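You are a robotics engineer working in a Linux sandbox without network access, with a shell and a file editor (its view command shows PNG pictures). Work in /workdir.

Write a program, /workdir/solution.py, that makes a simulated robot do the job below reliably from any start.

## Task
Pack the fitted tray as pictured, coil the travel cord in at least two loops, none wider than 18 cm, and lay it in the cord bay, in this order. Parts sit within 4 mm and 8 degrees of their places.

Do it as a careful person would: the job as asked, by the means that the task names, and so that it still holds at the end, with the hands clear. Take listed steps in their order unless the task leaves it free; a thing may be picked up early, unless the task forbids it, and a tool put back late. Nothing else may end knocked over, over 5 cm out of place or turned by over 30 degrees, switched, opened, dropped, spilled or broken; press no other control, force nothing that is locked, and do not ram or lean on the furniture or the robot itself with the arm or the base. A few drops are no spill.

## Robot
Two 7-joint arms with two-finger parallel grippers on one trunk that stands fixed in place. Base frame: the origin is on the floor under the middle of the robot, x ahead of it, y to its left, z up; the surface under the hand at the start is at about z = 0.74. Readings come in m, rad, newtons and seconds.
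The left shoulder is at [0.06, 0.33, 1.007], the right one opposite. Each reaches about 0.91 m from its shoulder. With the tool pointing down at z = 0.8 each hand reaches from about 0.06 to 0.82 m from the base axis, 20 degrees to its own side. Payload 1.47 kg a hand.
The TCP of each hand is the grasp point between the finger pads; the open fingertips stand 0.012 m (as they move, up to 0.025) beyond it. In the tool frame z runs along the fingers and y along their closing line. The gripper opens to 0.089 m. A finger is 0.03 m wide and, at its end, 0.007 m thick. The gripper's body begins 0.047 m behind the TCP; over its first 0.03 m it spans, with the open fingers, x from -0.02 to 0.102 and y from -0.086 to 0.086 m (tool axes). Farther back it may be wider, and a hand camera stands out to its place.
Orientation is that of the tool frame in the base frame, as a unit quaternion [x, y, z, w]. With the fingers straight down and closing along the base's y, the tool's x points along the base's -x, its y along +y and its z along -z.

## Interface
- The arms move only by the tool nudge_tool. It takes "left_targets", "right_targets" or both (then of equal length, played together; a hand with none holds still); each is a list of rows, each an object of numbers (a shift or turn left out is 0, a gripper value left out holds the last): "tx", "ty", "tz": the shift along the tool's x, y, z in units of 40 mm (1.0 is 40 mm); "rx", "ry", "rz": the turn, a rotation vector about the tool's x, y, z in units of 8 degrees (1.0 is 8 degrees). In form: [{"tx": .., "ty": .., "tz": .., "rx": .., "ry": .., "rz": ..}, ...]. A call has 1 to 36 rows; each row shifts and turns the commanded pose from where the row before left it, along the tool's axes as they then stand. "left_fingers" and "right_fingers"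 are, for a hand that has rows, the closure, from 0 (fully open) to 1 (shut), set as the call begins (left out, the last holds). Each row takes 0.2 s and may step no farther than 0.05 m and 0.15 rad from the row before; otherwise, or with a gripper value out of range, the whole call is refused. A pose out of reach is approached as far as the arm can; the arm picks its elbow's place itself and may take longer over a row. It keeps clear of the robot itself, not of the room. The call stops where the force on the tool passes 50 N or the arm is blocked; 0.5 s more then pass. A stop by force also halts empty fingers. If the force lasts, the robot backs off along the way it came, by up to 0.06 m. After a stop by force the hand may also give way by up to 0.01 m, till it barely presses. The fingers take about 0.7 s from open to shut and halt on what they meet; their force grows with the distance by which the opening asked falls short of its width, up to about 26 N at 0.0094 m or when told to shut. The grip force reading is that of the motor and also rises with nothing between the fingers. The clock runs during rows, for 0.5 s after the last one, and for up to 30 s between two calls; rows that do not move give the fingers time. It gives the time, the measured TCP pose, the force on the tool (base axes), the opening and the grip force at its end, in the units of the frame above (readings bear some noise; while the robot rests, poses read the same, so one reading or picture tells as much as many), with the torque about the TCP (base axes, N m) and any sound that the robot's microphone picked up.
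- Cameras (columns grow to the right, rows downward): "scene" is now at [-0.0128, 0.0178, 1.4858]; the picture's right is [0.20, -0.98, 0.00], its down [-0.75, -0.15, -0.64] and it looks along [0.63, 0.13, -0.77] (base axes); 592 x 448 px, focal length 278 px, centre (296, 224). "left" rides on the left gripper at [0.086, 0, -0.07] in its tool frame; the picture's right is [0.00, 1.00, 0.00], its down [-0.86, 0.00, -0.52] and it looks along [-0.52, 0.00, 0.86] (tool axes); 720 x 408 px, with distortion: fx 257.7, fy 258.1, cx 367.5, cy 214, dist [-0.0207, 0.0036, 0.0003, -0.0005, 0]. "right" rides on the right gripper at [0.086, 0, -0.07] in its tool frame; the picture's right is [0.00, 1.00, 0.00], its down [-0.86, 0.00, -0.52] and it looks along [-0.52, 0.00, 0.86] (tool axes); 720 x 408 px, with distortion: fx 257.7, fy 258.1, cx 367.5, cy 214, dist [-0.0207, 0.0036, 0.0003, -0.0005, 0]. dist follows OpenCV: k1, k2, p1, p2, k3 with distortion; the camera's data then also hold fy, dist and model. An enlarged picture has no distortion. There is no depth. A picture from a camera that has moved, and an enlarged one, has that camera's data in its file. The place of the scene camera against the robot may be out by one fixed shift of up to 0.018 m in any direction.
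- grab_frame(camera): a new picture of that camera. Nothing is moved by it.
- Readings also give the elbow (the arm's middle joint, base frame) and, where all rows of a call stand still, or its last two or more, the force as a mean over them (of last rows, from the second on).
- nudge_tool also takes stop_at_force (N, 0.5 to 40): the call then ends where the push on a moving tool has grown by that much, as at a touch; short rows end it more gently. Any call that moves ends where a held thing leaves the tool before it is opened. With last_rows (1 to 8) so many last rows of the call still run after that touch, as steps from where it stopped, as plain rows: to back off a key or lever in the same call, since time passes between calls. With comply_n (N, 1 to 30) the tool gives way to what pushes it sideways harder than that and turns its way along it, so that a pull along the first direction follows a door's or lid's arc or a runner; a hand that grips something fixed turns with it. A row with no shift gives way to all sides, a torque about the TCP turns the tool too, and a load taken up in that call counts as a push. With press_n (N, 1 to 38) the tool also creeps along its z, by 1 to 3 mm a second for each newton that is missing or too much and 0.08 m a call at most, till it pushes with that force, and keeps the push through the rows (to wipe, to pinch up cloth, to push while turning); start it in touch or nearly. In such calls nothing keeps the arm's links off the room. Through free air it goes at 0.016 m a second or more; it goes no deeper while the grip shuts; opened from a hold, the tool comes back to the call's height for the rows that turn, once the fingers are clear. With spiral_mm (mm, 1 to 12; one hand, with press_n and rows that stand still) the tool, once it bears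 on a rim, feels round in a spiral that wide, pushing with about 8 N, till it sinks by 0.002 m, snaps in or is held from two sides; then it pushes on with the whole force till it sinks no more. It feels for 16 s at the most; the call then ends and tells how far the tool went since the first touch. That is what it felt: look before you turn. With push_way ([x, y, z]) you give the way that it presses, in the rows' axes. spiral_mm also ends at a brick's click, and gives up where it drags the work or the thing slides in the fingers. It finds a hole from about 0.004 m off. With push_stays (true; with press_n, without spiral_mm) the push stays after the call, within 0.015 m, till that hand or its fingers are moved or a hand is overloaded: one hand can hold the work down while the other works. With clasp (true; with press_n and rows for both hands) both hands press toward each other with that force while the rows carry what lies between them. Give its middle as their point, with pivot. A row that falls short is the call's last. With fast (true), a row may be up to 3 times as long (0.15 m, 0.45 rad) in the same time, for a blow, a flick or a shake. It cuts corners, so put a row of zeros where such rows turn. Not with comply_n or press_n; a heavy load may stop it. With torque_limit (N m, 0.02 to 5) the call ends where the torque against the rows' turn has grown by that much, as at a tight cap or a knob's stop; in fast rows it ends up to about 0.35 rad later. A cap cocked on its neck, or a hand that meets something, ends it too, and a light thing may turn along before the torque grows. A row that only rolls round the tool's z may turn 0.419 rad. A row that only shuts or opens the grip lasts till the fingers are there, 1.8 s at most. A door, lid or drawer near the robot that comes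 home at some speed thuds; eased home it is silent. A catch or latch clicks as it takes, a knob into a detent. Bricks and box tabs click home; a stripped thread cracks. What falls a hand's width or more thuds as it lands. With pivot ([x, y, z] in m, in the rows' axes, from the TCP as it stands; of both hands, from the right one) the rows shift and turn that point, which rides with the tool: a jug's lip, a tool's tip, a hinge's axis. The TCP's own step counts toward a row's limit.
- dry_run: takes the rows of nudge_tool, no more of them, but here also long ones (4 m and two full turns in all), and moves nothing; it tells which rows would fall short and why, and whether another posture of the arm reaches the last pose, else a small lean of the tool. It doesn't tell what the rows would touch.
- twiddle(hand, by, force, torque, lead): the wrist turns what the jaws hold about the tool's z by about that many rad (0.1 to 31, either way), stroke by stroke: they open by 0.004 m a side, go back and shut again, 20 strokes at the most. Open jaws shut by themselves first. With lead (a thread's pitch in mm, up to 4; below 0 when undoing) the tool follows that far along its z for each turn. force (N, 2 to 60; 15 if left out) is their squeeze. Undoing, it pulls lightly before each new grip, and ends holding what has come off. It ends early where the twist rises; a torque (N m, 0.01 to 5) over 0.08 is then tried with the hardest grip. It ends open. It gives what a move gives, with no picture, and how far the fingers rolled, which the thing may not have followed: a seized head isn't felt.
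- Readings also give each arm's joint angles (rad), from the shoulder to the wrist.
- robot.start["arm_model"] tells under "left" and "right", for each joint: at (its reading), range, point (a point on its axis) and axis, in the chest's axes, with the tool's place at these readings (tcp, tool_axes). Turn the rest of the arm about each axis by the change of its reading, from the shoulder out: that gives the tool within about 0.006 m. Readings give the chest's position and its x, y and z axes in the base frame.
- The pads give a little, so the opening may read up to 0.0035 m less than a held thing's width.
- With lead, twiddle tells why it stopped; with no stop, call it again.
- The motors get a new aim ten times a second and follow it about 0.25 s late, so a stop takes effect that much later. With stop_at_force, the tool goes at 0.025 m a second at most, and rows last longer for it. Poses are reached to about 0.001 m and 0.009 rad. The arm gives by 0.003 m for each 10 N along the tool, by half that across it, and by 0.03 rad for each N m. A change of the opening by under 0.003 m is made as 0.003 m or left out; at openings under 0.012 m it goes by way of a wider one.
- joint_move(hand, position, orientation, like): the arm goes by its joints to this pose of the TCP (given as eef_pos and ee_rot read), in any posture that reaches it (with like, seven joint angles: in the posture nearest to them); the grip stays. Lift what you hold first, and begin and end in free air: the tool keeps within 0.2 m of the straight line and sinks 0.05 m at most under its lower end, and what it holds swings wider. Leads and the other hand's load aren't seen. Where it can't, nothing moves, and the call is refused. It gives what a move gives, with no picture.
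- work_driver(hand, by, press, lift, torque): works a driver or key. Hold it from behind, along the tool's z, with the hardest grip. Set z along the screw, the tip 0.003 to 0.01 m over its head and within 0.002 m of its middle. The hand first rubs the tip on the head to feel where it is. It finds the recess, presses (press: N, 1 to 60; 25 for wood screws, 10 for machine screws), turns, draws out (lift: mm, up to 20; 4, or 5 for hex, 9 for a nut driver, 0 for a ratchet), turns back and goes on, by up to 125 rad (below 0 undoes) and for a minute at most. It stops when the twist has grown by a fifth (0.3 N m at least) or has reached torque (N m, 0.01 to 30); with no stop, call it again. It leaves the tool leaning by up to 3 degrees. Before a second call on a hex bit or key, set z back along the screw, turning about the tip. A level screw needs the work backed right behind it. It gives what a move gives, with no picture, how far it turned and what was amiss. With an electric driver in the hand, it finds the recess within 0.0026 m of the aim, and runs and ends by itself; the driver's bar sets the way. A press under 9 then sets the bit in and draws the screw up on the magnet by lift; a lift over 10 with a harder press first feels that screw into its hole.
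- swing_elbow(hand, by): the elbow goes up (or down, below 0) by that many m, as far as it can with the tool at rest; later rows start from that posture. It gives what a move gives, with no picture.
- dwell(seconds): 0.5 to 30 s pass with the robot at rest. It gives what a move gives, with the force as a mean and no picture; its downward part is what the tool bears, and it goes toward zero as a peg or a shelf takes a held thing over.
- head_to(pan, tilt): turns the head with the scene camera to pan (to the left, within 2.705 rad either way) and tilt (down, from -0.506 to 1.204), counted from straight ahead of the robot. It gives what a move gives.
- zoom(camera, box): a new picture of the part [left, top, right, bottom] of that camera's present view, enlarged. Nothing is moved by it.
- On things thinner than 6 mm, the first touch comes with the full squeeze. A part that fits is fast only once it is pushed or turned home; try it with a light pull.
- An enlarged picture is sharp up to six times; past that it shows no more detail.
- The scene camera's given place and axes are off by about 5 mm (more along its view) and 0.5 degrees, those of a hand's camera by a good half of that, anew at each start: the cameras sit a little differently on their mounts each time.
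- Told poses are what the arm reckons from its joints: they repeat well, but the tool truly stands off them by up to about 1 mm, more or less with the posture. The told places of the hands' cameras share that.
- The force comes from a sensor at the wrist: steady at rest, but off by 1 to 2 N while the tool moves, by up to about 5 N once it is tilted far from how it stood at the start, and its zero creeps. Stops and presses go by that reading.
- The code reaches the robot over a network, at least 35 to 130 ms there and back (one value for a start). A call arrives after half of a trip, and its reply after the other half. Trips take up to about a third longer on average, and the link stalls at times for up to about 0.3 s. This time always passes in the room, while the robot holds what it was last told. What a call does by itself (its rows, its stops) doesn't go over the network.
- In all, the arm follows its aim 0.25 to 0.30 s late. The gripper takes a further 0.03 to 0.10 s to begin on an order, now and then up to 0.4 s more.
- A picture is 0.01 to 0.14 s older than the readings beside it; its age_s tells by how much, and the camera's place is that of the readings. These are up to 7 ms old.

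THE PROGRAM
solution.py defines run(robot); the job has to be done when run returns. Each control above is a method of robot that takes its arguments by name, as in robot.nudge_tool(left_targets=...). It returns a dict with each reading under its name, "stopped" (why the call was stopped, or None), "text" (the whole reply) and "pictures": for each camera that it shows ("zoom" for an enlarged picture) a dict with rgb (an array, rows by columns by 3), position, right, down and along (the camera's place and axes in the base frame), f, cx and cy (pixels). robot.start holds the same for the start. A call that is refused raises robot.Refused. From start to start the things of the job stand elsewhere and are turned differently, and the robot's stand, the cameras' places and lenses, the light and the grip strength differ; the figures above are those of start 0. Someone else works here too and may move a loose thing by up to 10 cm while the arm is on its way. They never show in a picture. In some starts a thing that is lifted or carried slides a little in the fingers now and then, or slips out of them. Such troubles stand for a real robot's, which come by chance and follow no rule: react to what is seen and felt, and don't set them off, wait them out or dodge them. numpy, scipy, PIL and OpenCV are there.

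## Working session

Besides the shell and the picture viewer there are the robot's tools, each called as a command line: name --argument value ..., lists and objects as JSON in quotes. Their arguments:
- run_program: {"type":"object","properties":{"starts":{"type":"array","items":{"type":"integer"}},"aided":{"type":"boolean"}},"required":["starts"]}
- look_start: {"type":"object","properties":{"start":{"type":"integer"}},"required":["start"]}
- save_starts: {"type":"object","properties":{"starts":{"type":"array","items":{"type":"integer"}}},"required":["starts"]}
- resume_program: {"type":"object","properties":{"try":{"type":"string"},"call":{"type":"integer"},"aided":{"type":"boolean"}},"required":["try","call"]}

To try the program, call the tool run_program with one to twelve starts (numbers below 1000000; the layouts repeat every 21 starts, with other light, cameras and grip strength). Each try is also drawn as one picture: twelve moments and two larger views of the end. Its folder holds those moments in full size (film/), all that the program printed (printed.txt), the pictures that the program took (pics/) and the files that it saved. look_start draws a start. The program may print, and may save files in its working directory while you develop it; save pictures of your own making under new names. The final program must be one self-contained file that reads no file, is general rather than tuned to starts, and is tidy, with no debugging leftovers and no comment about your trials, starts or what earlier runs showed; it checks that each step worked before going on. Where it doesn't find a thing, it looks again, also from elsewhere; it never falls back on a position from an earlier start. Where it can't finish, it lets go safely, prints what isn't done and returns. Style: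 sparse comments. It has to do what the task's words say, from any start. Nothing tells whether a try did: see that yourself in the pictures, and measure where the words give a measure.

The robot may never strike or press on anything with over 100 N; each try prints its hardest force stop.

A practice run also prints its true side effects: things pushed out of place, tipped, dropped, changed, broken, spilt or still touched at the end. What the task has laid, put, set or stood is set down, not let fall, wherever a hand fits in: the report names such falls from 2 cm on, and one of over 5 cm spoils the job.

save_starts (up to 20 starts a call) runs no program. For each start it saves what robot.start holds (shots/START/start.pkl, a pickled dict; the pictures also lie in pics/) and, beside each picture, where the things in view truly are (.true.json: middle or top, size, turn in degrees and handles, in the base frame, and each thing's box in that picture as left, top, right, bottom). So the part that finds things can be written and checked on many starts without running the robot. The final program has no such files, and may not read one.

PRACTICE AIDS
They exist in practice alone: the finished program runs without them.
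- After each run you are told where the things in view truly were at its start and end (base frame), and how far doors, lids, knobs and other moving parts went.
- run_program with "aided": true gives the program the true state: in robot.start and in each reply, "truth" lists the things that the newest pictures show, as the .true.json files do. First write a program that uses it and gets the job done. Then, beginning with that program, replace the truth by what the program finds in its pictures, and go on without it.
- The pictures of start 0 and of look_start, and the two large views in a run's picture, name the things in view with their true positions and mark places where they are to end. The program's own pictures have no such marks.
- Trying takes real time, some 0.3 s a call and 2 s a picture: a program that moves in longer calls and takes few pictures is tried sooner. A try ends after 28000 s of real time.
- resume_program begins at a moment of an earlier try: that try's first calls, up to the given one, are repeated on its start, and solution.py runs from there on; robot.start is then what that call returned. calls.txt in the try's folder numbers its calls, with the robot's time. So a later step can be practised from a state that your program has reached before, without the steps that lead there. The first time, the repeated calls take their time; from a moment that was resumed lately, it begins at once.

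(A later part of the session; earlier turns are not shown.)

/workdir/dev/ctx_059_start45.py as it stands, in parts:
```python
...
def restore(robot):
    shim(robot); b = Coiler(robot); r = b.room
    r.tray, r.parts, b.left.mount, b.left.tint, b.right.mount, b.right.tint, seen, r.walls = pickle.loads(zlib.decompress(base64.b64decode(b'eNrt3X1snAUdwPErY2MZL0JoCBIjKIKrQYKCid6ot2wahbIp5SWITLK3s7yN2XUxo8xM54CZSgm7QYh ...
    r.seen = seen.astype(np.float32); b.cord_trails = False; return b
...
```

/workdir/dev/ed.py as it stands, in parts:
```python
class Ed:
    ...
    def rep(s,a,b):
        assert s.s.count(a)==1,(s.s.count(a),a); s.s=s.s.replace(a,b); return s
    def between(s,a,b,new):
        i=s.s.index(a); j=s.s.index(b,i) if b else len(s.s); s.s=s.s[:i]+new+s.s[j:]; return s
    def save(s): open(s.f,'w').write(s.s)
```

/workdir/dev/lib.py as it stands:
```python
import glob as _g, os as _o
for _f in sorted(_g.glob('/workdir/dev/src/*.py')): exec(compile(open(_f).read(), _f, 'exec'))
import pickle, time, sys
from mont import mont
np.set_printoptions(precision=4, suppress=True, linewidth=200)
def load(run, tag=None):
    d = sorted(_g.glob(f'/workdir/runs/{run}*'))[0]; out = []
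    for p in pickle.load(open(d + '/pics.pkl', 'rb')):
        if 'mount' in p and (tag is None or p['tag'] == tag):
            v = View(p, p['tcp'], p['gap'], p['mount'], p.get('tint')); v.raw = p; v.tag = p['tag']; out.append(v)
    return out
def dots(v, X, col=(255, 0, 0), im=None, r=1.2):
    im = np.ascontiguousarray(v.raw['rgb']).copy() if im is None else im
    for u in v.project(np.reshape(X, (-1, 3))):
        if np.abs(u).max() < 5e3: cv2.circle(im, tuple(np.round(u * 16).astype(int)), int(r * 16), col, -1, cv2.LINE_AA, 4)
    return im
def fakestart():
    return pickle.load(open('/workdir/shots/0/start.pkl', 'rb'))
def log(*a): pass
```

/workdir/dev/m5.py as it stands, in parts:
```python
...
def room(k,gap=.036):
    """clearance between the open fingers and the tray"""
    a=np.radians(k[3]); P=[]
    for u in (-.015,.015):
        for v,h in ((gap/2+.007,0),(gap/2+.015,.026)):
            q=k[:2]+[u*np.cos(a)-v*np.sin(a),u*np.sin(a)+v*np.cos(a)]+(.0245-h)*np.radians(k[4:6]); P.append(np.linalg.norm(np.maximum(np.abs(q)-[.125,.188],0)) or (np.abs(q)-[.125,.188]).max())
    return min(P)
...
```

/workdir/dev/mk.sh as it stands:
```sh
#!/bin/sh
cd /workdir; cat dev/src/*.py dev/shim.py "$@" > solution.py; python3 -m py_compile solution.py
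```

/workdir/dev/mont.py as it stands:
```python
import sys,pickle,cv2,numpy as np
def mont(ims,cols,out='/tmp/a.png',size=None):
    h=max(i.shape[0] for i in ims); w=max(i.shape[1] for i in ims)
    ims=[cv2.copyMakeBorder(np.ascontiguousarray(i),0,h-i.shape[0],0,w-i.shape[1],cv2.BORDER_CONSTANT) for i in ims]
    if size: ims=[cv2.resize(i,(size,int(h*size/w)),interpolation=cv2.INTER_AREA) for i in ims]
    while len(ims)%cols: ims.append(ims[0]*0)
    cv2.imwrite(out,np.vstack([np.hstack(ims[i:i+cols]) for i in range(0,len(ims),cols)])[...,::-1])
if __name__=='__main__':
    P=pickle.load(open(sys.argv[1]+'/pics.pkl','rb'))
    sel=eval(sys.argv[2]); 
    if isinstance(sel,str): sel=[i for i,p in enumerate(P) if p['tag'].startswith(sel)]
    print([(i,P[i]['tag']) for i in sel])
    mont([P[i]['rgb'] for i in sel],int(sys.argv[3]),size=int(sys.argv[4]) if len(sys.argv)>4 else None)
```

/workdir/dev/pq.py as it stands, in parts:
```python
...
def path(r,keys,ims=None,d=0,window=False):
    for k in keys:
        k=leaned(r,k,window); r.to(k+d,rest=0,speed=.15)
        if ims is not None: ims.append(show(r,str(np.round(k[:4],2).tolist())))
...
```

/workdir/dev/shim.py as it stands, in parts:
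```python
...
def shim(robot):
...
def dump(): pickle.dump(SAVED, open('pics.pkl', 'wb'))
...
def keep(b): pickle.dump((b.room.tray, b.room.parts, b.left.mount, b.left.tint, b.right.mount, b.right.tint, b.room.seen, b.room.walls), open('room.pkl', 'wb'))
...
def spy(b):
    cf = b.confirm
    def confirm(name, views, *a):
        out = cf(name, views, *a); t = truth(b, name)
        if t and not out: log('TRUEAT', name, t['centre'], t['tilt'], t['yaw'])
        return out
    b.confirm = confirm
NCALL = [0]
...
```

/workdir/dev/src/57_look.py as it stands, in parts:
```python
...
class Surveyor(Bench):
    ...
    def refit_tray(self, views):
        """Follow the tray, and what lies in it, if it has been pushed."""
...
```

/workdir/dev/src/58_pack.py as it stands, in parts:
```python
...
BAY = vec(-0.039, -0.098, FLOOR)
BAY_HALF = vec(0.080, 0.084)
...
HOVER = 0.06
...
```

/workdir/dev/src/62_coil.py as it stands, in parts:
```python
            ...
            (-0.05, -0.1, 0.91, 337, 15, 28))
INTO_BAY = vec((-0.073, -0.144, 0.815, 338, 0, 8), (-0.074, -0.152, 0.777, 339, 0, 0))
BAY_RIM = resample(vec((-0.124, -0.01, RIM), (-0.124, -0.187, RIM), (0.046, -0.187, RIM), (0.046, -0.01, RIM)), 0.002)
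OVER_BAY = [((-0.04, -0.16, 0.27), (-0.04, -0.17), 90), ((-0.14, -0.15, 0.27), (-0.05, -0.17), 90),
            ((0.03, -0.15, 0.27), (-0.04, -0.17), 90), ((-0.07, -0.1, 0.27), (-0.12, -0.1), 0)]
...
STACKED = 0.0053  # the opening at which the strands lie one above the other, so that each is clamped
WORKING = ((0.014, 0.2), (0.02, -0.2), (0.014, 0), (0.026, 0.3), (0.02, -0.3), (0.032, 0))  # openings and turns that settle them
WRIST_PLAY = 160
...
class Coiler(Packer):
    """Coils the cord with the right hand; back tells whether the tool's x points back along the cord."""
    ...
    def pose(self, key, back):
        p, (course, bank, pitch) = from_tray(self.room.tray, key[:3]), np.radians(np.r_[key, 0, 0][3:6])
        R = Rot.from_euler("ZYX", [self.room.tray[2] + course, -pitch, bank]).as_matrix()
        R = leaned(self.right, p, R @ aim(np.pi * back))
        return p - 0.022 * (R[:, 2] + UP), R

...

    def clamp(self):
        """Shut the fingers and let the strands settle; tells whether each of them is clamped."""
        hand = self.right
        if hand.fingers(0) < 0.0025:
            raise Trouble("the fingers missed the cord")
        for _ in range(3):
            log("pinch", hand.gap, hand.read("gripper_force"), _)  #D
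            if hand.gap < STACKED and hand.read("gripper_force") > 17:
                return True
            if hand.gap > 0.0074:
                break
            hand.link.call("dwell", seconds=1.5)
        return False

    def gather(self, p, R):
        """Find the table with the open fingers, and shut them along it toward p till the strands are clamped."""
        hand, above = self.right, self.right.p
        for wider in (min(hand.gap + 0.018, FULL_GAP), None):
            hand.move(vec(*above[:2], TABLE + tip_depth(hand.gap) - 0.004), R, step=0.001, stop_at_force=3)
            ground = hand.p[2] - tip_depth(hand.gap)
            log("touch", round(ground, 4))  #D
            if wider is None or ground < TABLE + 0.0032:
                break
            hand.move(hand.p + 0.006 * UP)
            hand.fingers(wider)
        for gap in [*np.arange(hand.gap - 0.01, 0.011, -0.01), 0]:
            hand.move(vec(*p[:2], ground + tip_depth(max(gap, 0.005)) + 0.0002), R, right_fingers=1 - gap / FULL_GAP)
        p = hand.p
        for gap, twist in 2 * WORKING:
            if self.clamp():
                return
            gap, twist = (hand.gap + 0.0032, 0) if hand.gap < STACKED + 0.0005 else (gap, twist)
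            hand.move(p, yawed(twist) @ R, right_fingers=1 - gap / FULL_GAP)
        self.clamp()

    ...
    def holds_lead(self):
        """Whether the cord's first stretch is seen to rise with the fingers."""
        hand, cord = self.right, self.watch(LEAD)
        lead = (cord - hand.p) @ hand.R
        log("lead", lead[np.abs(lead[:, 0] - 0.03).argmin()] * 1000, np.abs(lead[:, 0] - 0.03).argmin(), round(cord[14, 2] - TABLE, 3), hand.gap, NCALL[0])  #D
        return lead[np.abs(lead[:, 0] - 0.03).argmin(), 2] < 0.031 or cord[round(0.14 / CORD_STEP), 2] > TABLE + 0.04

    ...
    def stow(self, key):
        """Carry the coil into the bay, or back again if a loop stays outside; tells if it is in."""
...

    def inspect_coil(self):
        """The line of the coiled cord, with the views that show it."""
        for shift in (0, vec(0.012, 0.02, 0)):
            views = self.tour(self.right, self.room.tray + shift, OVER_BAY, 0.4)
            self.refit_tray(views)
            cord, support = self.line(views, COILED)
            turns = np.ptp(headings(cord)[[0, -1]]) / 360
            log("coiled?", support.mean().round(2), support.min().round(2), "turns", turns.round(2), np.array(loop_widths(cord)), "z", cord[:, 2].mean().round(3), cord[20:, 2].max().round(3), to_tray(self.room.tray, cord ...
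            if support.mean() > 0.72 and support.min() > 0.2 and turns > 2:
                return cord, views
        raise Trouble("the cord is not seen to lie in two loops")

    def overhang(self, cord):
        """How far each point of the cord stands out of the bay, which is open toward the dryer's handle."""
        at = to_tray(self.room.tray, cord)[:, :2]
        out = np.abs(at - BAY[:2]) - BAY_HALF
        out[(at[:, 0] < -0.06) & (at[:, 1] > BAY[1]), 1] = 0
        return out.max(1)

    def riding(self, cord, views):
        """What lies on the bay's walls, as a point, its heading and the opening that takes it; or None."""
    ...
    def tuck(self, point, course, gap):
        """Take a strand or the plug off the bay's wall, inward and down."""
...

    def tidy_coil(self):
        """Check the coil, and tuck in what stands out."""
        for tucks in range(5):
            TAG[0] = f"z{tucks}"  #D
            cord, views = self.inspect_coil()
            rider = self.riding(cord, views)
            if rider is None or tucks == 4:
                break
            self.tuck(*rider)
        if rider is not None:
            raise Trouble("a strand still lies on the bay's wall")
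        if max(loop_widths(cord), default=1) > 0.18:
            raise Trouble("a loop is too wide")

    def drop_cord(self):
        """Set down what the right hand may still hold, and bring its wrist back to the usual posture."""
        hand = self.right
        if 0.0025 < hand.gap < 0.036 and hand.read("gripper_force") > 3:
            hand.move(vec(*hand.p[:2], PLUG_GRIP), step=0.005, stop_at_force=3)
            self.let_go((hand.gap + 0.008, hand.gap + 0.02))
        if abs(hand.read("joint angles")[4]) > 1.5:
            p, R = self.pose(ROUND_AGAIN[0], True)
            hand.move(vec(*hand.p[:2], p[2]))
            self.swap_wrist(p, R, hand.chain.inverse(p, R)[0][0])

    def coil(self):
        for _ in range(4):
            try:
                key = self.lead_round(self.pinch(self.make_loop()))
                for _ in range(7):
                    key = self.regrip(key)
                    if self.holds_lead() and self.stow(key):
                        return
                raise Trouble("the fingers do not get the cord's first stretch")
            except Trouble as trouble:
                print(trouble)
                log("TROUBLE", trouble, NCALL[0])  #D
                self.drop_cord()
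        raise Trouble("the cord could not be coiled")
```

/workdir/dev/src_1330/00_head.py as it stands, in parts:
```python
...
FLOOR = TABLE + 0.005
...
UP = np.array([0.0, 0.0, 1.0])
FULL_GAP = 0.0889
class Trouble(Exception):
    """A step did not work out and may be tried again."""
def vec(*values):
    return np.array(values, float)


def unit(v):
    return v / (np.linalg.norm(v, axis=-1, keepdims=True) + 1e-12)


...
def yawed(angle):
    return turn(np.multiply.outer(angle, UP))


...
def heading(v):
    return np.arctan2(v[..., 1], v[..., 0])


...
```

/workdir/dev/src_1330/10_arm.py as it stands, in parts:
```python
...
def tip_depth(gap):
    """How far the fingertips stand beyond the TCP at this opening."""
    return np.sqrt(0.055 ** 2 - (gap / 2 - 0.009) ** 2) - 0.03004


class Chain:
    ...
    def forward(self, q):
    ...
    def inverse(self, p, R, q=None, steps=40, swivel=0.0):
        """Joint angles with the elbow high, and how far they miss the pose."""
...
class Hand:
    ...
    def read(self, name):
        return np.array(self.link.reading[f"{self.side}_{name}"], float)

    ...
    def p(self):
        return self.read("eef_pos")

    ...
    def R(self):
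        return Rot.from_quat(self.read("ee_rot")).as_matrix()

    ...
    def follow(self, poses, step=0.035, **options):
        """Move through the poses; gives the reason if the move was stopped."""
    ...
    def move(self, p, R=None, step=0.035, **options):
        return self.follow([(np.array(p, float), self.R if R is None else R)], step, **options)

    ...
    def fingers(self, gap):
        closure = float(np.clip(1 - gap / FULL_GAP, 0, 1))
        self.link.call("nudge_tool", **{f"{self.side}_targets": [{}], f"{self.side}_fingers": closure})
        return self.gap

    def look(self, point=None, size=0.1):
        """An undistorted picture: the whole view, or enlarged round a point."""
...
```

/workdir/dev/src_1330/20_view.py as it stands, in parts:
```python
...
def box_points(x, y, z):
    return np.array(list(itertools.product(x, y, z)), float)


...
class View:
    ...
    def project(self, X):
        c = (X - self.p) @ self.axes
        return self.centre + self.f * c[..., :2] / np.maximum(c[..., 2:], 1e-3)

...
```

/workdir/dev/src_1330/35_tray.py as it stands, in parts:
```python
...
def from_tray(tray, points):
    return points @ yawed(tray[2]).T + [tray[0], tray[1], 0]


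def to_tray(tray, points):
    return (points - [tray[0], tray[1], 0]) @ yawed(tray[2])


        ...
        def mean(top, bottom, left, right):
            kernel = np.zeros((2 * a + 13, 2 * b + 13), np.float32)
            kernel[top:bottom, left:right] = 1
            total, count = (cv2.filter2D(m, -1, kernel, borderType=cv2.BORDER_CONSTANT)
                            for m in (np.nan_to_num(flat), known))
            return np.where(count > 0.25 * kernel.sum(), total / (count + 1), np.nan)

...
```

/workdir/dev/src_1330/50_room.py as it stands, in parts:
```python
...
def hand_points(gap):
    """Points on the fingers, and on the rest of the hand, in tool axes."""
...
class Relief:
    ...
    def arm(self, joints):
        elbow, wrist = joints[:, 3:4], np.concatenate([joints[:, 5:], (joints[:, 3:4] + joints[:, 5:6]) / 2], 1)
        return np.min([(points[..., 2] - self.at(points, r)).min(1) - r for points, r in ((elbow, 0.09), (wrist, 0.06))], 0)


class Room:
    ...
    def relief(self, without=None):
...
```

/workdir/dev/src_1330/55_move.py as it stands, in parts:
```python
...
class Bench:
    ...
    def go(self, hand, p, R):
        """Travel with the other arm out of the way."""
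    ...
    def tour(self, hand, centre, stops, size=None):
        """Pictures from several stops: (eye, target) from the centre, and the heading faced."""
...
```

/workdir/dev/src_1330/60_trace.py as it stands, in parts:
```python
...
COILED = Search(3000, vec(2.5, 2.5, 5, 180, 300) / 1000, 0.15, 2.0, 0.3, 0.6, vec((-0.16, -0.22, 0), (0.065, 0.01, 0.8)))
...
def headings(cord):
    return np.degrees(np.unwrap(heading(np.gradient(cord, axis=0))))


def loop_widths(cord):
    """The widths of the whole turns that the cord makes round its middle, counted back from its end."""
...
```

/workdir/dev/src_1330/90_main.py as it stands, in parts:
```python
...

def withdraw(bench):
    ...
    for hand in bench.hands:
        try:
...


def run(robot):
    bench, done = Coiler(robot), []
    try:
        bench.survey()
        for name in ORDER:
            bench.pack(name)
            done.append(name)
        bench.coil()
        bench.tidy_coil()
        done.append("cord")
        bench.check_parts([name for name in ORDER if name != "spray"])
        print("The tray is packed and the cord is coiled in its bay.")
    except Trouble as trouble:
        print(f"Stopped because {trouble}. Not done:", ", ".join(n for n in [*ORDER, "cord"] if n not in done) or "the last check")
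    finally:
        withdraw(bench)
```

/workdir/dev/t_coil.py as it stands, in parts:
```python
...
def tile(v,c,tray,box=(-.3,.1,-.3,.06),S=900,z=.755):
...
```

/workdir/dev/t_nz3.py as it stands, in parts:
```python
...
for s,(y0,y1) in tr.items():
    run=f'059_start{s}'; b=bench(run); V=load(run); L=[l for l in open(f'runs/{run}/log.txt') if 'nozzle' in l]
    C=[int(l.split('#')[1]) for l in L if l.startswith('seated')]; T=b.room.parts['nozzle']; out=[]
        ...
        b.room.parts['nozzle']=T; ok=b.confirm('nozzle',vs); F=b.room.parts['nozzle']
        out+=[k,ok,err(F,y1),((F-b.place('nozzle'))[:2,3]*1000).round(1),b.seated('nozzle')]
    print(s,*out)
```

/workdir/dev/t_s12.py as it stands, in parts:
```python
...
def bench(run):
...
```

```bash
cd /workdir && cat > dev/e_pinch.py <<'E'
def run(robot):
    b=restore(robot); h=b.right; R=h.R; p=h.p; ground=p[2]-tip_depth(h.gap)
    def show(t): print(t, round(h.gap*1e4), h.read('gripper_force').round(1), end=' | ')
    def step(g, tw=0): h.move(vec(*p[:2], ground + tip_depth(max(g, 0.005)) + 0.0002), yawed(tw)@R, right_fingers=1 - g / FULL_GAP)
    for g in [*np.arange(h.gap - 0.01, 0.011, -0.01), 0]: step(g)
    for i,(g,tw) in enumerate([(0,0),(.014,.2),(.02,-.2),(.014,.3),(.026,0),(.014,-.2),(.02,.2),(.03,0)]):
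        if g: step(g,tw)
        h.fingers(0); show(f'\nW{g}')
        for d in (-.0035, -.001, .0005, .0032):
            if h.read('gripper_force')>17: break
            t=b.link.reading['time']; h.fingers(h.gap+d); show(f'd{d} {b.link.reading["time"]-t:.1f}s'); h.fingers(0); show('shut')
    h.look(); dump()
E
sh dev/mk.sh dev/ctx_059_start45.py dev/e_pinch.py; cat dev/t_s12.py | head -20; sed -i 's/        out+=\[k,ok/        G=best_fit("nozzle",[T],vs,vec(.004,.004,0,0,0,.1),(4,2.5,1.5,1.5),above=RING_TOP)[0]; out+=[((G-F)[:2,3]*1000).round(1)]\n        out+=[k,ok/' dev/t_nz3.py; python3 dev/t_nz3.py
```

```text
from lib import *
class Rb: start=fakestart()
def bench(run):
    b=Coiler(Rb); r=b.room
    r.tray,r.parts,b.left.mount,b.left.tint,b.right.mount,b.right.tint,r.seen,r.walls=pickle.load(open(sorted(__import__('glob').glob(f'runs/{run}*'))[0]+'/room.pkl','rb')); return b
if __name__=='__main__':
    b=bench('051_start12'); V=load('051_start12'); vs=V[8:12]
    for v in V: v.place(b.right.mount); v.tint=b.right.tint
    sp=b.spots(vs); d=np.linalg.norm(sp[:,:2]-[.4576,-.3988],axis=1); print(len(sp),d.min())
    for vs in (V[8:12],V[43:47],V[87:91]):
        T,s=find('adapter',vs,sp[d<.03]); print(T[:3,3],s,likeness('adapter',T,vs))
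        print([g[:2,3].round(3).tolist() for g in guesses('adapter',vs,sp,[frame(0,yawed(y)) for y in np.arange(0,np.pi,np.pi/8)],12)])
    ims=[dots(v,np.concatenate(placed('adapter',T))[::7]) for v in V[8:12]]
    cv2.imwrite('/tmp/a.png',np.vstack([np.hstack(ims[:2]),np.hstack(ims[2:])])[...,::-1])
45 [0. 0.] 25 False -0.5 [-2.8  3.1] True [-0.  0.] 30 True -1.0 [-3.9  2.4] False
54 [-2.9 -2.1] 35 True 0.2 [-0.1  0.5] True [-0.1 -0.1] 121 True -0.3 [-2.5 -3.1] True
55 [-0.1 -1.3] 30 True 0.5 [-3.1  3.5] False [ 0.1 -0.6] 119 False -0.6 [-3.8 -1.7] True
20 [-1.1 -1. ] 35 True 0.7 [0.3 3. ] True [ 0.3 -0.4] 166 True -0.1 [0.6 0. ] True
61 [-0. -0.] 35 True 1.1 [0.2 1.7] True [ 0.1 -0.5] 140 True 0.2 [1.5 0.7] True
63 [0. 0.] 30 False -0.9 [ 0.9 -0.7] True [0.1 0.1] 35 True -0.4 [ 0.8 -0.9] True
64 [0. 0.] 35 True 0.7 [-0.5 -0.4] True [-0.1 -0.3] 111 True 0.3 [ 1.5 -0.7] True
65 [0. 0.] 30 True -0.6 [0.4 2.2] True [-0.   0.1] 112 True -1.4 [3.8 2.5] False
66 [-1.4 -0.7] 35 True -0.3 [-0.8  1.4] True [-1.9 -2.3] 128 True -0.1 [0.2 0.7] True
67 [ 1.4 -1.4] 35 True -0.4 [-2.4 -1.9] False [-1.4 -2.9] 153 True 0.3 [2.4 1. ] False
68 [-2.8  0.7] 35 True -0.5 [ 2.6 -0.6] True [0.3 0.1] 121 True -0.5 [ 1.1 -1. ] True
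69 [-0.5 -0.7] 35 True 0.6 [0.6 1.7] True [ 0.1 -0.5] 126 True 0.1 [1.2 0.4] True
```

resume_program --try "059_start45" --call 393 --aided true

```text
start 45: the program ran to its end; ended at 787 s after 23 calls; force stops 0; side effects: ds cord is still touched; picture: runs/061_start45/film.png
truly, at the start (base frame, m): blue travel dryer middle [0.781, 0.403, 0.761], turned -92.0 degrees; diffuser bowl middle [0.731, -0.362, 0.768], turned 95.0 degrees; styling nozzle middle [0.595, -0.205, 0.767], turned -115.0 degrees; plug adapter middle [0.934, -0.312, 0.76], turned 179.0 degrees; heat spray middle [0.594, -0.291, 0.775], turned -167.0 degrees; round brush middle [0.814, -0.281, 0.755], turned -91.0 degrees; heat spray cap middle [0.565, -0.367, 0.752], turned 139.0 degrees; travel cord middle [0.561, 0.208, 0.743]; cord bay top [0.636, -0.038, 0.745], turned -90.0 degrees; travel dryer plug middle [0.515, -0.273, 0.748], turned -180.0 degrees; fitted tray middle [0.675, 0.06, 0.762], turned -90.0 degrees; lint filter middle [0.55, -0.49, 0.749], turned -90.0 degrees; motor carrier middle [0.65, -0.48, 0.752], turned -90.0 degrees
truly, at the end (base frame, m): blue travel dryer middle [0.646, 0.144, 0.781], turned -89.0 degrees; diffuser bowl middle [0.687, 0.105, 0.773], turned 94.0 degrees; styling nozzle middle [0.766, 0.207, 0.772], turned -87.0 degrees; plug adapter middle [0.766, 0.142, 0.765], turned -91.0 degrees; heat spray middle [0.766, 0.084, 0.78], turned -112.0 degrees; round brush middle [0.762, -0.04, 0.761], turned -90.0 degrees; heat spray cap middle [0.766, 0.084, 0.807], turned 140.0 degrees; travel cord middle [0.45, -0.031, 0.749]; travel dryer plug middle [0.365, -0.166, 0.749], turned 159.0 degrees; fitted tray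 middle [0.675, 0.057, 0.762], turned -90.0 degrees; lint filter middle [0.55, -0.49, 0.749], turned -90.0 degrees

W0 48 20.9 | 
W0.014 48 20.5 | 
W0.02 48 21.1 | 
W0.014 48 20.8 | 
W0.026 48 21.0 | 
W0.014 48 20.8 | 
W0.02 48 21.1 | 
W0.03 48 21.1 |
```

```bash
cd /workdir && grep -H "seated? nozzle" runs/059_*/log.txt | awk '{print}' | grep -v -E '[0-9]{3}\.' | cut -c10-90 | tr '\n' ';'; cat > dev/e_pinch.py <<'E'
def run(robot):
    b=restore(robot); h=b.right; R=h.R; p=h.p; ground=p[2]-tip_depth(h.gap)
    def show(t): print(t, round(h.gap*1e4), h.read('gripper_force').round(1), end=' | ')
    def step(g, tw=0): h.move(vec(*q[:2], ground + tip_depth(max(g, 0.005)) + 0.0002), yawed(tw)@R, right_fingers=1 - g / FULL_GAP)
    for i,(dx,dy,tw) in enumerate([(-3,0,0),(3,0,.1),(0,3,-.1),(-6,0,0),(6,0,0),(0,-3,.2),(0,0,-.2),(-4,0,.1),(4,0,-.1)]):
        q=p+R@vec(dx,dy,0)/1000
        if i: step(.04); step(.072,tw)
        for g in [*np.arange(h.gap - 0.01, 0.011, -0.01), 0]: step(g,tw)
        h.fingers(0); show(f'\nW{i}')
        for d in (-.0035, -.001, .0005, .0032):
            if h.read('gripper_force')>17: break
            t=b.link.reading['time']; h.fingers(h.gap+d); show(f'd{d} {b.link.reading["time"]-t:.1f}s'); h.fingers(0); show('shut')
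    h.look(); dump()
E
sh dev/mk.sh dev/ctx_059_start45.py dev/e_pinch.py
```

```text
start20/log.txt:seated? nozzle [-0.2139  0.863   0.    ] 0.1 #35;start20/log.txt:seated? nozzle [ 0.817  -0.5996  0.    ] 4.2 #166;start45/log.txt:seated? nozzle [-0.2612  0.1677 -0.    ] 2.7 #30;start54/log.txt:seated? nozzle [ 0.6  1.3 -0. ] -0.3 #35;start54/log.txt:seated? nozzle [-2.6 -3.   0. ] -1.6 #121;start55/log.txt:seated? nozzle [-0.4178  0.757  -0.    ] 3.8 #30;start55/log.txt:seated? nozzle [-3.8 -1.7  0. ] 3.4 #119;start61/log.txt:seated? nozzle [0.4693 0.8888 0.    ] 0.2 #35;start61/log.txt:seated? nozzle [1.5 0.1 0. ] 4.0 #140;start63/log.txt:seated? nozzle [ 0.9991 -0.6147  0.    ] -0.9 #35;start64/log.txt:seated? nozzle [ 0.195  -0.7754  0.    ] -0.4 #35;start64/log.txt:seated? nozzle [ 1.4 -1.   0. ] 2.9 #111;start65/log.txt:seated? nozzle [ 1.1 -0.1  0. ] 0.5 #30;start65/log.txt:seated? nozzle [3.8 2.2 0. ] -1.2 #112;start66/log.txt:seated? nozzle [-1.4 -0.5 -0. ] 7.2 #30;start66/log.txt:seated? nozzle [-0.4258 -0.275   0.    ] 0.3 #35;start66/log.txt:seated? nozzle [-1.4 -0.4  0. ] -0.3 #128;start67/log.txt:seated? nozzle [-1.2  0.6  0. ] -2.1 #35;start67/log.txt:seated? nozzle [ 0.9 -2.   0. ] 2.0 #153;start68/log.txt:seated? nozzle [ 0.941  -0.5384  0.    ] -0.8 #35;start68/log.txt:seated? nozzle [ 1.7 -0.7  0. ] 1.3 #121;start69/log.txt:seated? nozzle [0.5616 0.7719 0.    ] -1.0 #35;start69/log.txt:seated? nozzle [ 1.1 -0.1  0. ] 1.9 #126;
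```

resume_program --try "059_start45" --call 393 --aided true

```text
start 45: the program ran to its end; ended at 864 s after 95 calls; force stops 0; side effects: ds cord is still touched; picture: runs/062_start45/film.png
truly, at the start (base frame, m): blue travel dryer middle [0.781, 0.403, 0.761], turned -92.0 degrees; diffuser bowl middle [0.731, -0.362, 0.768], turned 95.0 degrees; styling nozzle middle [0.595, -0.205, 0.767], turned -115.0 degrees; plug adapter middle [0.934, -0.312, 0.76], turned 179.0 degrees; heat spray middle [0.594, -0.291, 0.775], turned -167.0 degrees; round brush middle [0.814, -0.281, 0.755], turned -91.0 degrees; heat spray cap middle [0.565, -0.367, 0.752], turned 139.0 degrees; travel cord middle [0.561, 0.208, 0.743]; cord bay top [0.636, -0.038, 0.745], turned -90.0 degrees; travel dryer plug middle [0.515, -0.273, 0.748], turned -180.0 degrees; fitted tray middle [0.675, 0.06, 0.762], turned -90.0 degrees; lint filter middle [0.55, -0.49, 0.749], turned -90.0 degrees; motor carrier middle [0.65, -0.48, 0.752], turned -90.0 degrees
truly, at the end (base frame, m): blue travel dryer middle [0.646, 0.144, 0.781], turned -89.0 degrees; diffuser bowl middle [0.687, 0.105, 0.773], turned 94.0 degrees; styling nozzle middle [0.766, 0.207, 0.772], turned -87.0 degrees; plug adapter middle [0.766, 0.142, 0.765], turned -91.0 degrees; heat spray middle [0.766, 0.084, 0.78], turned -112.0 degrees; round brush middle [0.762, -0.04, 0.761], turned -90.0 degrees; heat spray cap middle [0.766, 0.084, 0.807], turned 140.0 degrees; travel cord middle [0.45, -0.044, 0.749]; travel dryer plug middle [0.359, -0.164, 0.749], turned 151.0 degrees; fitted tray middle [0.675, 0.057, 0.762], turned -90.0 degrees; lint filter middle [0.55, -0.49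, 0.749], turned -90.0 degrees

W0 48 21.0 | 
W1 60 5.9 | d-0.0035 1.6s 52 6.7 | shut 48 21.1 | 
W2 48 20.8 | 
W3 48 20.2 | 
W4 48 20.3 | 
W5 48 20.6 | 
W6 48 20.8 | 
W7 48 13.3 | d-0.0035 0.8s 48 13.4 | shut 48 13.5 | d-0.001 0.8s 52 5.2 | shut 48 20.9 | 
W8 48 20.6 |
```

```bash
cd /workdir
python3 - <<'E'
import sys; sys.path.insert(0,'/workdir/dev')
from lib import *
from t_s12 import bench
ims=[]
for s in (20,45,54,55,61,63,64,65,66,67,68,69):
    run=f'059_start{s}'; b=bench(run); V=load(run)
    n=int([l for l in open(f'runs/{run}/log.txt') if l.startswith('coiled?')][0].split('#')[1]); v=V[n-4]
    g=np.stack(np.meshgrid(np.arange(.03,-.23,-.0007),np.arange(.08,-.17,-.0007)),-1)
    P=from_tray(b.room.tray,np.concatenate([g[...,::-1],np.full(g.shape[:2]+(1,),.757)],-1))
    uv=v.project(P).astype(np.float32); im=cv2.remap(np.ascontiguousarray(v.raw['rgb']),uv[...,0],uv[...,1],cv2.INTER_LINEAR)
    cv2.putText(im,str(s),(5,25),0,.8,(255,0,0),2); ims.append(im)
cv2.imwrite('/tmp/a.png',np.vstack([np.hstack(ims[i:i+4]) for i in (0,4,8)])[...,::-1])
E
```

```text
(no output)
```

View /tmp/a.png

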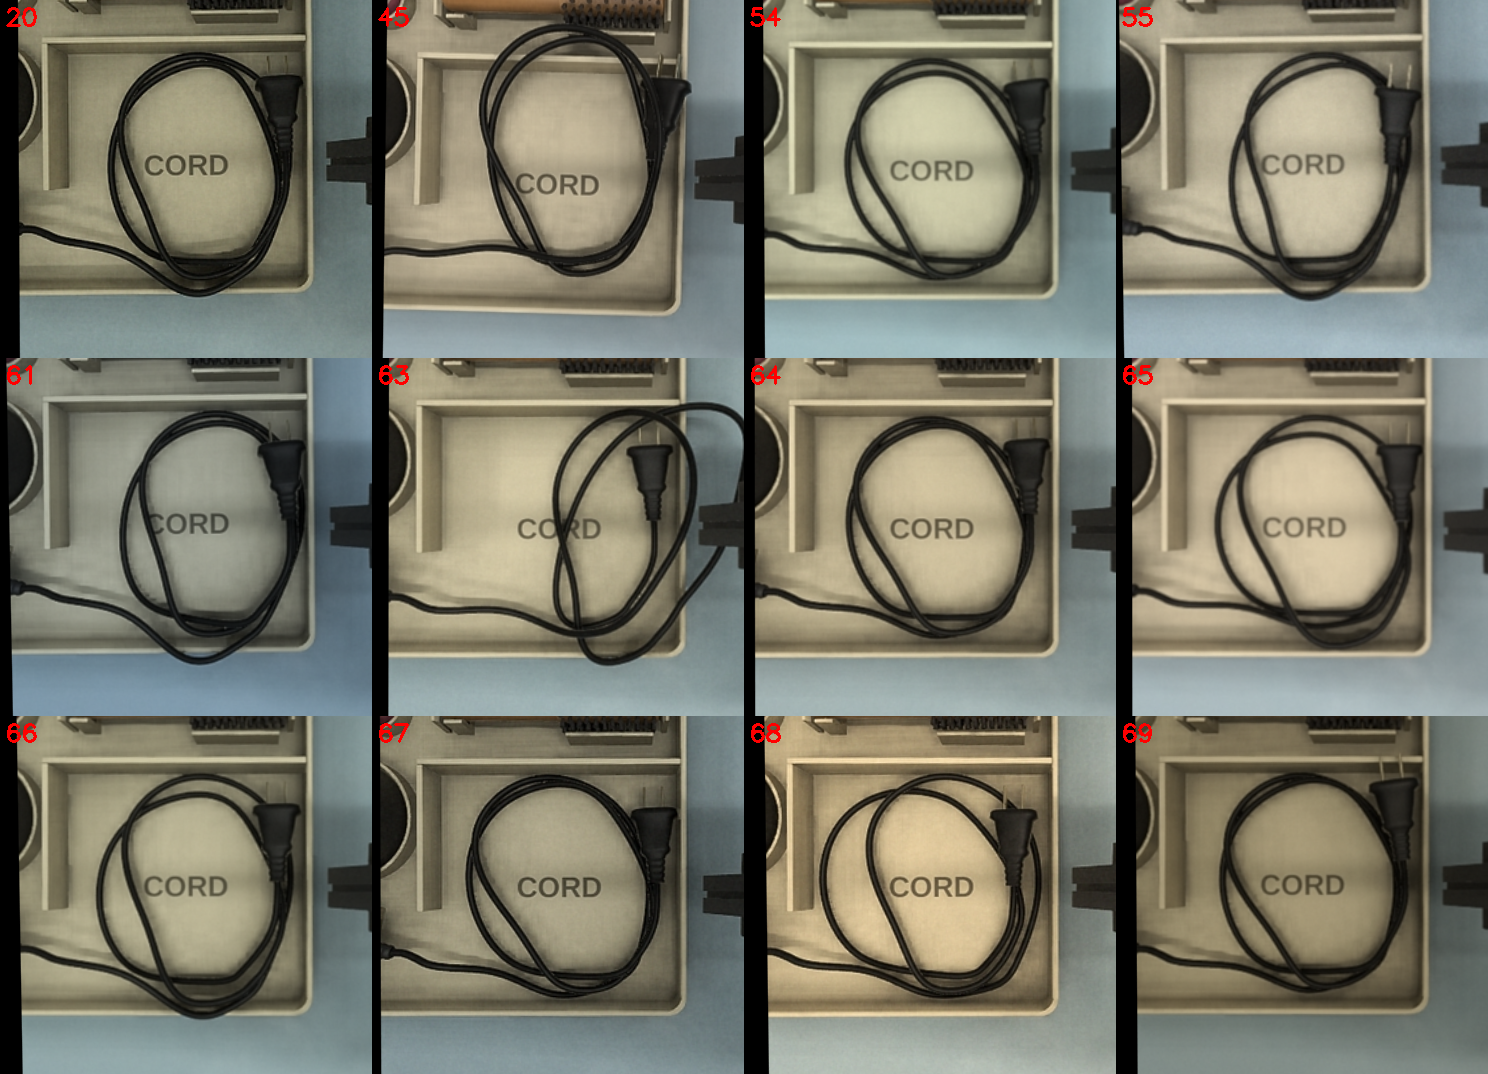

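```bash
cd /workdir && python3 - <<'E'
import sys; sys.path.insert(0,'dev')
from ed import Ed
e=Ed('62_coil.py')
e.rep("INTO_BAY = vec((-0.073, -0.144, 0.815, 338, 0, 8), (-0.074, -0.152, 0.777, 339, 0, 0))","INTO_BAY = vec((-0.072, -0.14, 0.815, 338, 0, 8), (-0.073, -0.147, 0.777, 339, 0, 0))")
e.between("    def clamp(self):","    def gather(",'''    def clamp(self):
        """Shut the fingers, and again if they halt before they squeeze; tells whether each strand is clamped."""
        hand, force = self.right, 0
        for again in range(4):
            if again:
                hand.fingers(0.004)
            if hand.fingers(0) < 0.0025:
                raise Trouble("the fingers missed the cord")
            before, force = force, hand.read("gripper_force")
            log("pinch", hand.gap, force, again)  #D
            if force > 17 and force < before + 2:
                break
        return hand.gap < STACKED

''')
e.rep('''        for gap, twist in 2 * WORKING:
            if self.clamp():
                return
            gap, twist = (hand.gap + 0.0032, 0) if hand.gap < STACKED + 0.0005 else (gap, twist)
''','''        for gap, twist in WORKING:
            if self.clamp():
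                return
''')
e.rep("WORKING = ((0.014, 0.2), (0.02, -0.2), (0.014, 0), (0.026, 0.3), (0.02, -0.3), (0.032, 0))","WORKING = ((0.012, 0), (0.014, 0.2), (0.014, -0.2), (0.02, 0.3), (0.02, -0.3), (0.026, 0))")
e.between("    def inspect_coil(self):","    def overhang(",'''    def inspect_coil(self):
        """The cord's line, the views that show it, and whether it is clearly seen in two loops."""
        for shift in (0, vec(0.012, 0.02, 0)):
            views = self.tour(self.right, self.room.tray + shift, OVER_BAY, 0.4)
            self.refit_tray(views)
            cord, support = self.line(views, COILED)
            turns = np.ptp(headings(cord)[[0, -1]]) / 360
            log("coiled?", support.mean().round(2), support.min().round(2), "turns", turns.round(2), np.array(loop_widths(cord)), "z", cord[:, 2].mean().round(3), cord[20:, 2].max().round(3), to_tray(self.room.tray, cord[-1]), "out", self.overhang(cord).max().round(4), self.overhang(cord).argmax()); np.save(f"trace_{TAG[0]}.npy", cord)  #D
            if support.mean() > 0.72 and support.min() > 0.2 and turns > 2:
                return cord, views, True
        return cord, views, False

''')
e.between("    def tidy_coil(self):","    def drop_cord(",'''    def draw_in(self, cord):
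        """Hook the loops from within with the shut fingers, and draw them toward the bay's free side."""
        hand, tray = self.right, self.room.tray
        line = to_tray(tray, np.r_[cord, cord[-1] + np.outer(range(1, 7), cord[-1] - cord[-2])])[len(cord) // 7:, :2]
        room = BAY_HALF - (0.027, 0.02)
        spots = BAY[:2] + box_points(*[np.linspace(-half, half, 25) for half in room], [0])[:, :2]
        rays = line - spots[:, None]
        turns = np.ptp(np.unwrap(heading(rays))[:, [0, -1]], axis=1) / (2 * np.pi)
        start = spots[(np.linalg.norm(rays * (0.6, 1), axis=2).min(1).clip(max=0.02) + 0.01 * turns).argmax()]
        way = BAY[:2] - (line.min(0) + line.max(0)) / 2
        end = BAY[:2] + way / max(np.linalg.norm(way / room), 0.01)
        p, R = self.pose(vec(*start, FLOOR + tip_depth(0), 0), False)
        self.go(hand, p + HOVER * UP, R)
        hand.move(p + 0.015 * UP, R)
        hand.move(p - 0.004 * UP, R, step=0.001, stop_at_force=2.5)
        p, shift = hand.p + 0.0012 * UP, yawed(tray[2]) @ vec(*(end - start), 0)
        stop = hand.follow([(p, R), (p + shift, R), (p + shift - 0.02 * unit(shift), R)], step=0.005, stop_at_force=5)
        log("draw", start, end, round(p[2] - FLOOR - tip_depth(0), 4), stop)  #D
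        hand.move(hand.p + HOVER * UP, step=0.01)

    def tidy_coil(self):
        """Check the coil and put right what stands out; tells whether all of it lies inside the bay."""
        drawn = False
        for tries_left in range(8, -1, -1):
            TAG[0] = f"z{8 - tries_left}"  #D
            cord, views, coiled = self.inspect_coil()
            rider, fair = self.riding(cord, views), coiled and max(loop_widths(cord), default=1) < 0.178
            if fair and rider is None:
                return True
            fair = fair and self.overhang(cord).max() < 0.015
            if not tries_left or drawn and not coiled and tries_left < 6:
                break
            drawn = rider is None or not drawn and (not fair or tries_left % 3 == 0 or tries_left == 1)
            self.draw_in(cord) if drawn else self.tuck(*rider)
        if not fair:
            raise Trouble("the cord does not lie in the bay in two loops")
        return False

''')
e.rep('''    def coil(self):
        for _ in range(4):''','''    def coil(self):
        """Coil the cord into its bay, afresh if need be; tells whether all of it lies inside."""
        for _ in range(4):''')
e.rep('''                    if self.holds_lead() and self.stow(key):
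                        return
''','''                    if self.holds_lead() and self.stow(key):
                        return self.tidy_coil()
''').save()
Ed('90_main.py').rep('''        bench.coil()
        bench.tidy_coil()
''','''        if not bench.coil():
            raise Trouble("a strand still lies on the bay's wall")
''').save()
E
cat > dev/e_all.py <<'E'
_run=run
def run(robot):
    import traceback
    global Coiler
    shim(robot); b=Coiler(robot); spy(b); C=Coiler; Coiler=lambda r: b; co=b.coil
    def coil(): keep(b); log('PACKED at call', NCALL[0]); return co()
    b.coil=coil
    try: _run(robot)
    except Exception: print(traceback.format_exc()[-600:])
    finally: Coiler=C; dump(); keep(b)
E
cat > dev/e_redo.py <<'E'
_run=run
def run(robot):
    import traceback
    global Coiler, INTO_BAY
    shim(robot); b=Coiler(robot); spy(b); C=Coiler; Coiler=lambda r: b; co=b.coil; good=INTO_BAY.copy()
    kind=int(abs(robot.start['left_eef_pos'][0]*1e4)+abs(robot.start['right_eef_pos'][1]*1e4))%4
    def coil():
        global INTO_BAY
        keep(b); log('PACKED at call', NCALL[0]); log('TROUBLE KIND', kind)
        INTO_BAY=good+[vec(0,0,0,0,0,0),vec(.015,-.022,.02,0,0,0),vec(0,-.04,.028,0,0,0),vec(-.015,-.015,.022,0,0,0)][kind]*[[1,1,0,1,1,1],[1,1,1,1,1,1]]
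        td=b.tidy_coil
        def tidy():
            global INTO_BAY
            INTO_BAY=good; b.tidy_coil=td; out=td(); log('TROUBLE FIRST', out, NCALL[0]); dump(); keep(b)
            TAG[0]='y'; b.draw_in(np.load(sorted(__import__('glob').glob('trace_z*.npy'))[-1])); b.inspect_coil()
            raise Trouble('forced redo')
        b.tidy_coil=tidy
        return co()
    b.coil=coil
    try: _run(robot)
    except Exception: print(traceback.format_exc()[-600:])
    finally: Coiler=C; dump(); keep(b)
E
sed -n 1,68p dev/src/00_head.py | grep -n -A3 "def heading\|def box_points\|def unit"; cat dev/src/55_move.py; sh dev/mk.sh dev/e_redo.py
```

```text
28:def unit(v):
29-    return v / (np.linalg.norm(v, axis=-1, keepdims=True) + 1e-12)
30-
31-
--
49:def heading(v):
50-    return np.arctan2(v[..., 1], v[..., 0])
51-
52-
# ---------------------------------------------------------------- moving about

SAFE = 0.04


def outward(hand, p):
    return unit((p - hand.chain.shoulder) * [1, 1, 0])


class Bench:
    """Both arms in the room."""

    def __init__(self, robot):
        self.link, self.room = Link(robot), Room()
        self.hands = self.left, self.right = Hand(self.link, "left"), Hand(self.link, "right")

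    def aloft(self, hand, relief, p, R, extra, q=None):
        """A pose well clear of everything that is reached from this one in a straight line."""
        gap, up = hand.gap, max(0, SAFE + extra - relief.hand(p, R, hand.gap, 0.024))
        spots = np.array([p + min(up, 0.3) * UP - pull * outward(hand, p) for pull in (0, 0.02, 0.04, 0.07, 0.1, 0.15, 0.2)])
        angles, miss = hand.chain.inverse(spots, np.tile(R, (len(spots), 1, 1)), q, swivel=0 if q is None else q[2])
        for spot, q in zip(spots[miss < 0.001], angles[miss < 0.001]):
            line = relief.hand(np.linspace(p, spot, 12), R, gap, 0.004)
            if line.min() >= min(line[0], 0.01) - 0.001 and relief.hand(spot, R, gap, 0.024) > SAFE - 0.005:
                return spot, q
        return None

    def travel(self, hand, p, R):
        """Take the empty hand to a pose, over everything in between."""
        if np.linalg.norm(hand.p - p) < 0.004 and np.linalg.norm(rotvec(hand.R.T @ R)) < 0.03:
            return
        relief, now = self.room.relief(), hand.read("joint angles")
        for extra in (0, 0.03, 0.07, 0.12, 0.2):
            start, goal = self.aloft(hand, relief, hand.p, hand.R, extra, now), self.aloft(hand, relief, p, R, extra)
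            if start is None or goal is None:
                continue
            tcp, tool, joints, _ = hand.chain.forward(np.linspace(start[1], goal[1], 20))
            if relief.hand(tcp, tool, hand.gap, 0.016).min() > SAFE - 0.015 and relief.arm(joints).min() > 0:
                if np.linalg.norm(start[0] - hand.p) > 0.002:
                    hand.move(start[0])
                hand.jump(goal[0], R, goal[1])
                if np.linalg.norm(goal[0] - p) > 0.002 and hand.move(p, R):
                    raise Trouble(f"the {hand.side} hand was held up on its way")
                return
        raise Trouble(f"there is no clear way for the {hand.side} hand")

    def park(self, hand):
        side = 0.28 if hand is self.left else -0.45
        self.travel(hand, vec(0.33, side, 1.08), aim())

    def go(self, hand, p, R):
        """Travel with the other arm out of the way."""
        self.park(self.left if hand is self.right else self.right)
        try:
            self.travel(hand, p, R)
        except Trouble as why:
            log("via park:", why)  #D
            self.park(hand)
            self.travel(hand, p, R)

    def glance(self, hand, eye, target, facing, size=None):
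        """A picture of the target from about there, or None if the hand cannot get there."""
        relief = self.room.relief()
        tries = [viewpoint(eye - pull * outward(hand, eye), target, np.radians(facing + more))
                 for pull in (0, 0.03, 0.06, 0.1, 0.15, 0.2) for more in (0, 30, -30)]
        p, R = map(np.array, zip(*tries))
        q, miss = hand.chain.inverse(p, R)
        fine = (miss < 0.001) & (relief.hand(p, R, hand.gap, 0.024) > SAFE) & (relief.arm(hand.chain.forward(q)[2]) > 0)
        for i in np.flatnonzero(fine)[:2]:
            try:
                self.go(hand, p[i], R[i])
                return hand.look() if size is None else hand.look(target, size)
            except Trouble as why:
                log("glance:", why)  #D
        return None

    def tour(self, hand, centre, stops, size=None):
        """Pictures from several stops: (eye, target) from the centre, and the heading faced."""
        centre = vec(centre[0], centre[1], TABLE)
        views = [self.glance(hand, centre + eye, centre + [*target, 0], facing, size) for eye, target, facing in stops]
        views = [view for view in views if view is not None]
        if not views:
            raise Trouble(f"the {hand.side} hand cannot get a view")
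        return views
```

```bash
cd /workdir && python3 - <<'E'
import sys; sys.path.insert(0,'dev')
from ed import Ed
e=Ed('62_coil.py')
e.rep('''        p, R = self.pose(vec(*start, FLOOR + tip_depth(0), 0), False)
        self.go(hand, p + HOVER * UP, R)
        hand.move(p + 0.015 * UP, R)
''','''        R = self.pose(vec(*np.maximum(start, end), FLOOR + tip_depth(0), 0), False)[1]
        tip = hand_points(0)[0] @ R.T
        p = from_tray(tray, vec(*start, FLOOR - tip[:, 2].min())) - tip_depth(0) * R[:, 2] * [1, 1, 0]
        self.go(hand, p + HOVER * UP, R)
        hand.move(p + 0.015 * UP, R)
''').rep("round(p[2] - FLOOR - tip_depth(0), 4)","round(p[2] - FLOOR + tip[:, 2].min(), 4)").save()
E
sed -n '/^def hand_points/,/^class Relief/p' dev/src/50_room.py | head -30; sed -n '/def hand(/,/def arm/p' dev/src/50_room.py; cat > dev/t_dr.py <<'E'
import sys; sys.path.insert(0,'/workdir/dev')
from lib import *
import lib
from t_s12 import bench
ims=[]
for s,z in ((20,0),(45,0),(45,4),(55,0),(63,0),(63,1),(68,0),(69,0)):
    run=f'059_start{s}'; b=bench(run); V=load(run); cord=np.load(f'runs/{run}/trace_z{z}.npy')
    n=int([l for l in open(f'runs/{run}/log.txt') if l.startswith('coiled?')][z].split('#')[1]); v=V[n-4]
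    rec=[]; h=b.right
    def go(hand,p,R): b.link.reading['right_eef_pos']=p; b.link.reading['right_ee_rot']=Rot.from_matrix(R).as_quat()
    def follow(poses,step=0,**o): rec.extend(poses); go(h,*poses[-1])
    b.go=go; h.follow=follow; b.draw_in(cord)
    P=np.array([p for p,_ in rec]); R=rec[0][1]; q,miss=h.chain.inverse(P,np.tile(R,(len(P),1,1)))
    rel=b.room.relief(); print(s,z,b.room.tray.round(3),'lean',np.degrees(np.arccos(-R[2,2]*.99999)).round(),'miss',miss.max().round(4),'clear',[round(float(rel.hand(p+.006*UP,R,0,0.002)),4) for p in P[2:4]], rel.arm(h.chain.forward(q)[2]).min().round(3))
    g=np.stack(np.meshgrid(np.arange(.03,-.23,-.0007),np.arange(.08,-.17,-.0007)),-1)
    G=from_tray(b.room.tray,np.concatenate([g[...,::-1],np.full(g.shape[:2]+(1,),.75)],-1))
    uv=v.project(G).astype(np.float32); im=cv2.remap(np.ascontiguousarray(v.raw['rgb']),uv[...,0],uv[...,1],cv2.INTER_LINEAR)
    px=lambda p: (int((.03-to_tray(b.room.tray,p)[1])/.0007),int((.08-to_tray(b.room.tray,p)[0])/.0007))
    t=tip_depth(0)*R[:,2]; cv2.arrowedLine(im,px(P[2]+t),px(P[3]+t),(255,0,0),2); ims.append(im)
cv2.imwrite('/tmp/a.png',np.vstack([np.hstack(ims[i:i+4]) for i in (0,4)])[...,::-1])
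E
python3 dev/t_dr.py
```

```text
def hand_points(gap):
    """Points on the fingers, and on the rest of the hand, in tool axes."""
    tip, half, across = tip_depth(gap), gap / 2, np.linspace(-0.014, 0.014, 5)
    fingers = np.r_[box_points(across, (half, half + 0.007), (tip, tip - 0.008, tip - 0.016)),
                    box_points(across, (half, half + 0.007, half + 0.014), np.arange(tip - 0.024, -0.035, -0.008))]
    body = np.concatenate([
        box_points((-0.018, 0, 0.018), np.linspace(0, 0.6 * half + 0.055, 5), (-0.047, -0.07)),
        box_points((0.04, 0.06, 0.08, 0.1), (0.01, 0.028), (-0.047, -0.07, -0.09)),
        (0.042 * yawed(np.linspace(0, np.pi, 7))[:, None, :, 0] - np.outer(np.arange(0.08, 0.2, 0.022), UP)).reshape(-1, 3)])
    return [np.r_[points, points * [1, -1, 1]] for points in (fingers, body)]


class Relief:
    def hand(self, p, R, gap, radius):
        fingers, body = hand_points(gap)
        return np.minimum(self.above(p, R, fingers, radius), self.above(p, R, body, radius + 0.008) - 0.004)

    def arm(self, joints):
20 0 [ 0.623  0.058 -0.01 ] lean 0.0 miss 0.0 clear [0.0032, 0.0032] 0.067
45 0 [0.683 0.058 0.018] lean 0.0 miss 0.0 clear [0.0032, 0.0032] 0.067
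45 4 [0.683 0.058 0.018] lean 0.0 miss 0.0 clear [0.0032, 0.0032] 0.061
55 0 [ 0.622  0.107 -0.017] lean 0.0 miss 0.0 clear [0.0032, 0.0032] 0.067
63 0 [ 0.626  0.111 -0.002] lean 0.0 miss 0.0 clear [0.0032, 0.0032] 0.061
63 1 [ 0.626  0.111 -0.002] lean 0.0 miss 0.0 clear [0.0032, 0.0032] 0.086
68 0 [ 0.673  0.06  -0.005] lean 0.0 miss 0.0 clear [0.0032, 0.0032] 0.086
69 0 [ 0.625  0.108 -0.003] lean 0.0 miss 0.0 clear [0.0032, 0.0032] 0.061
```

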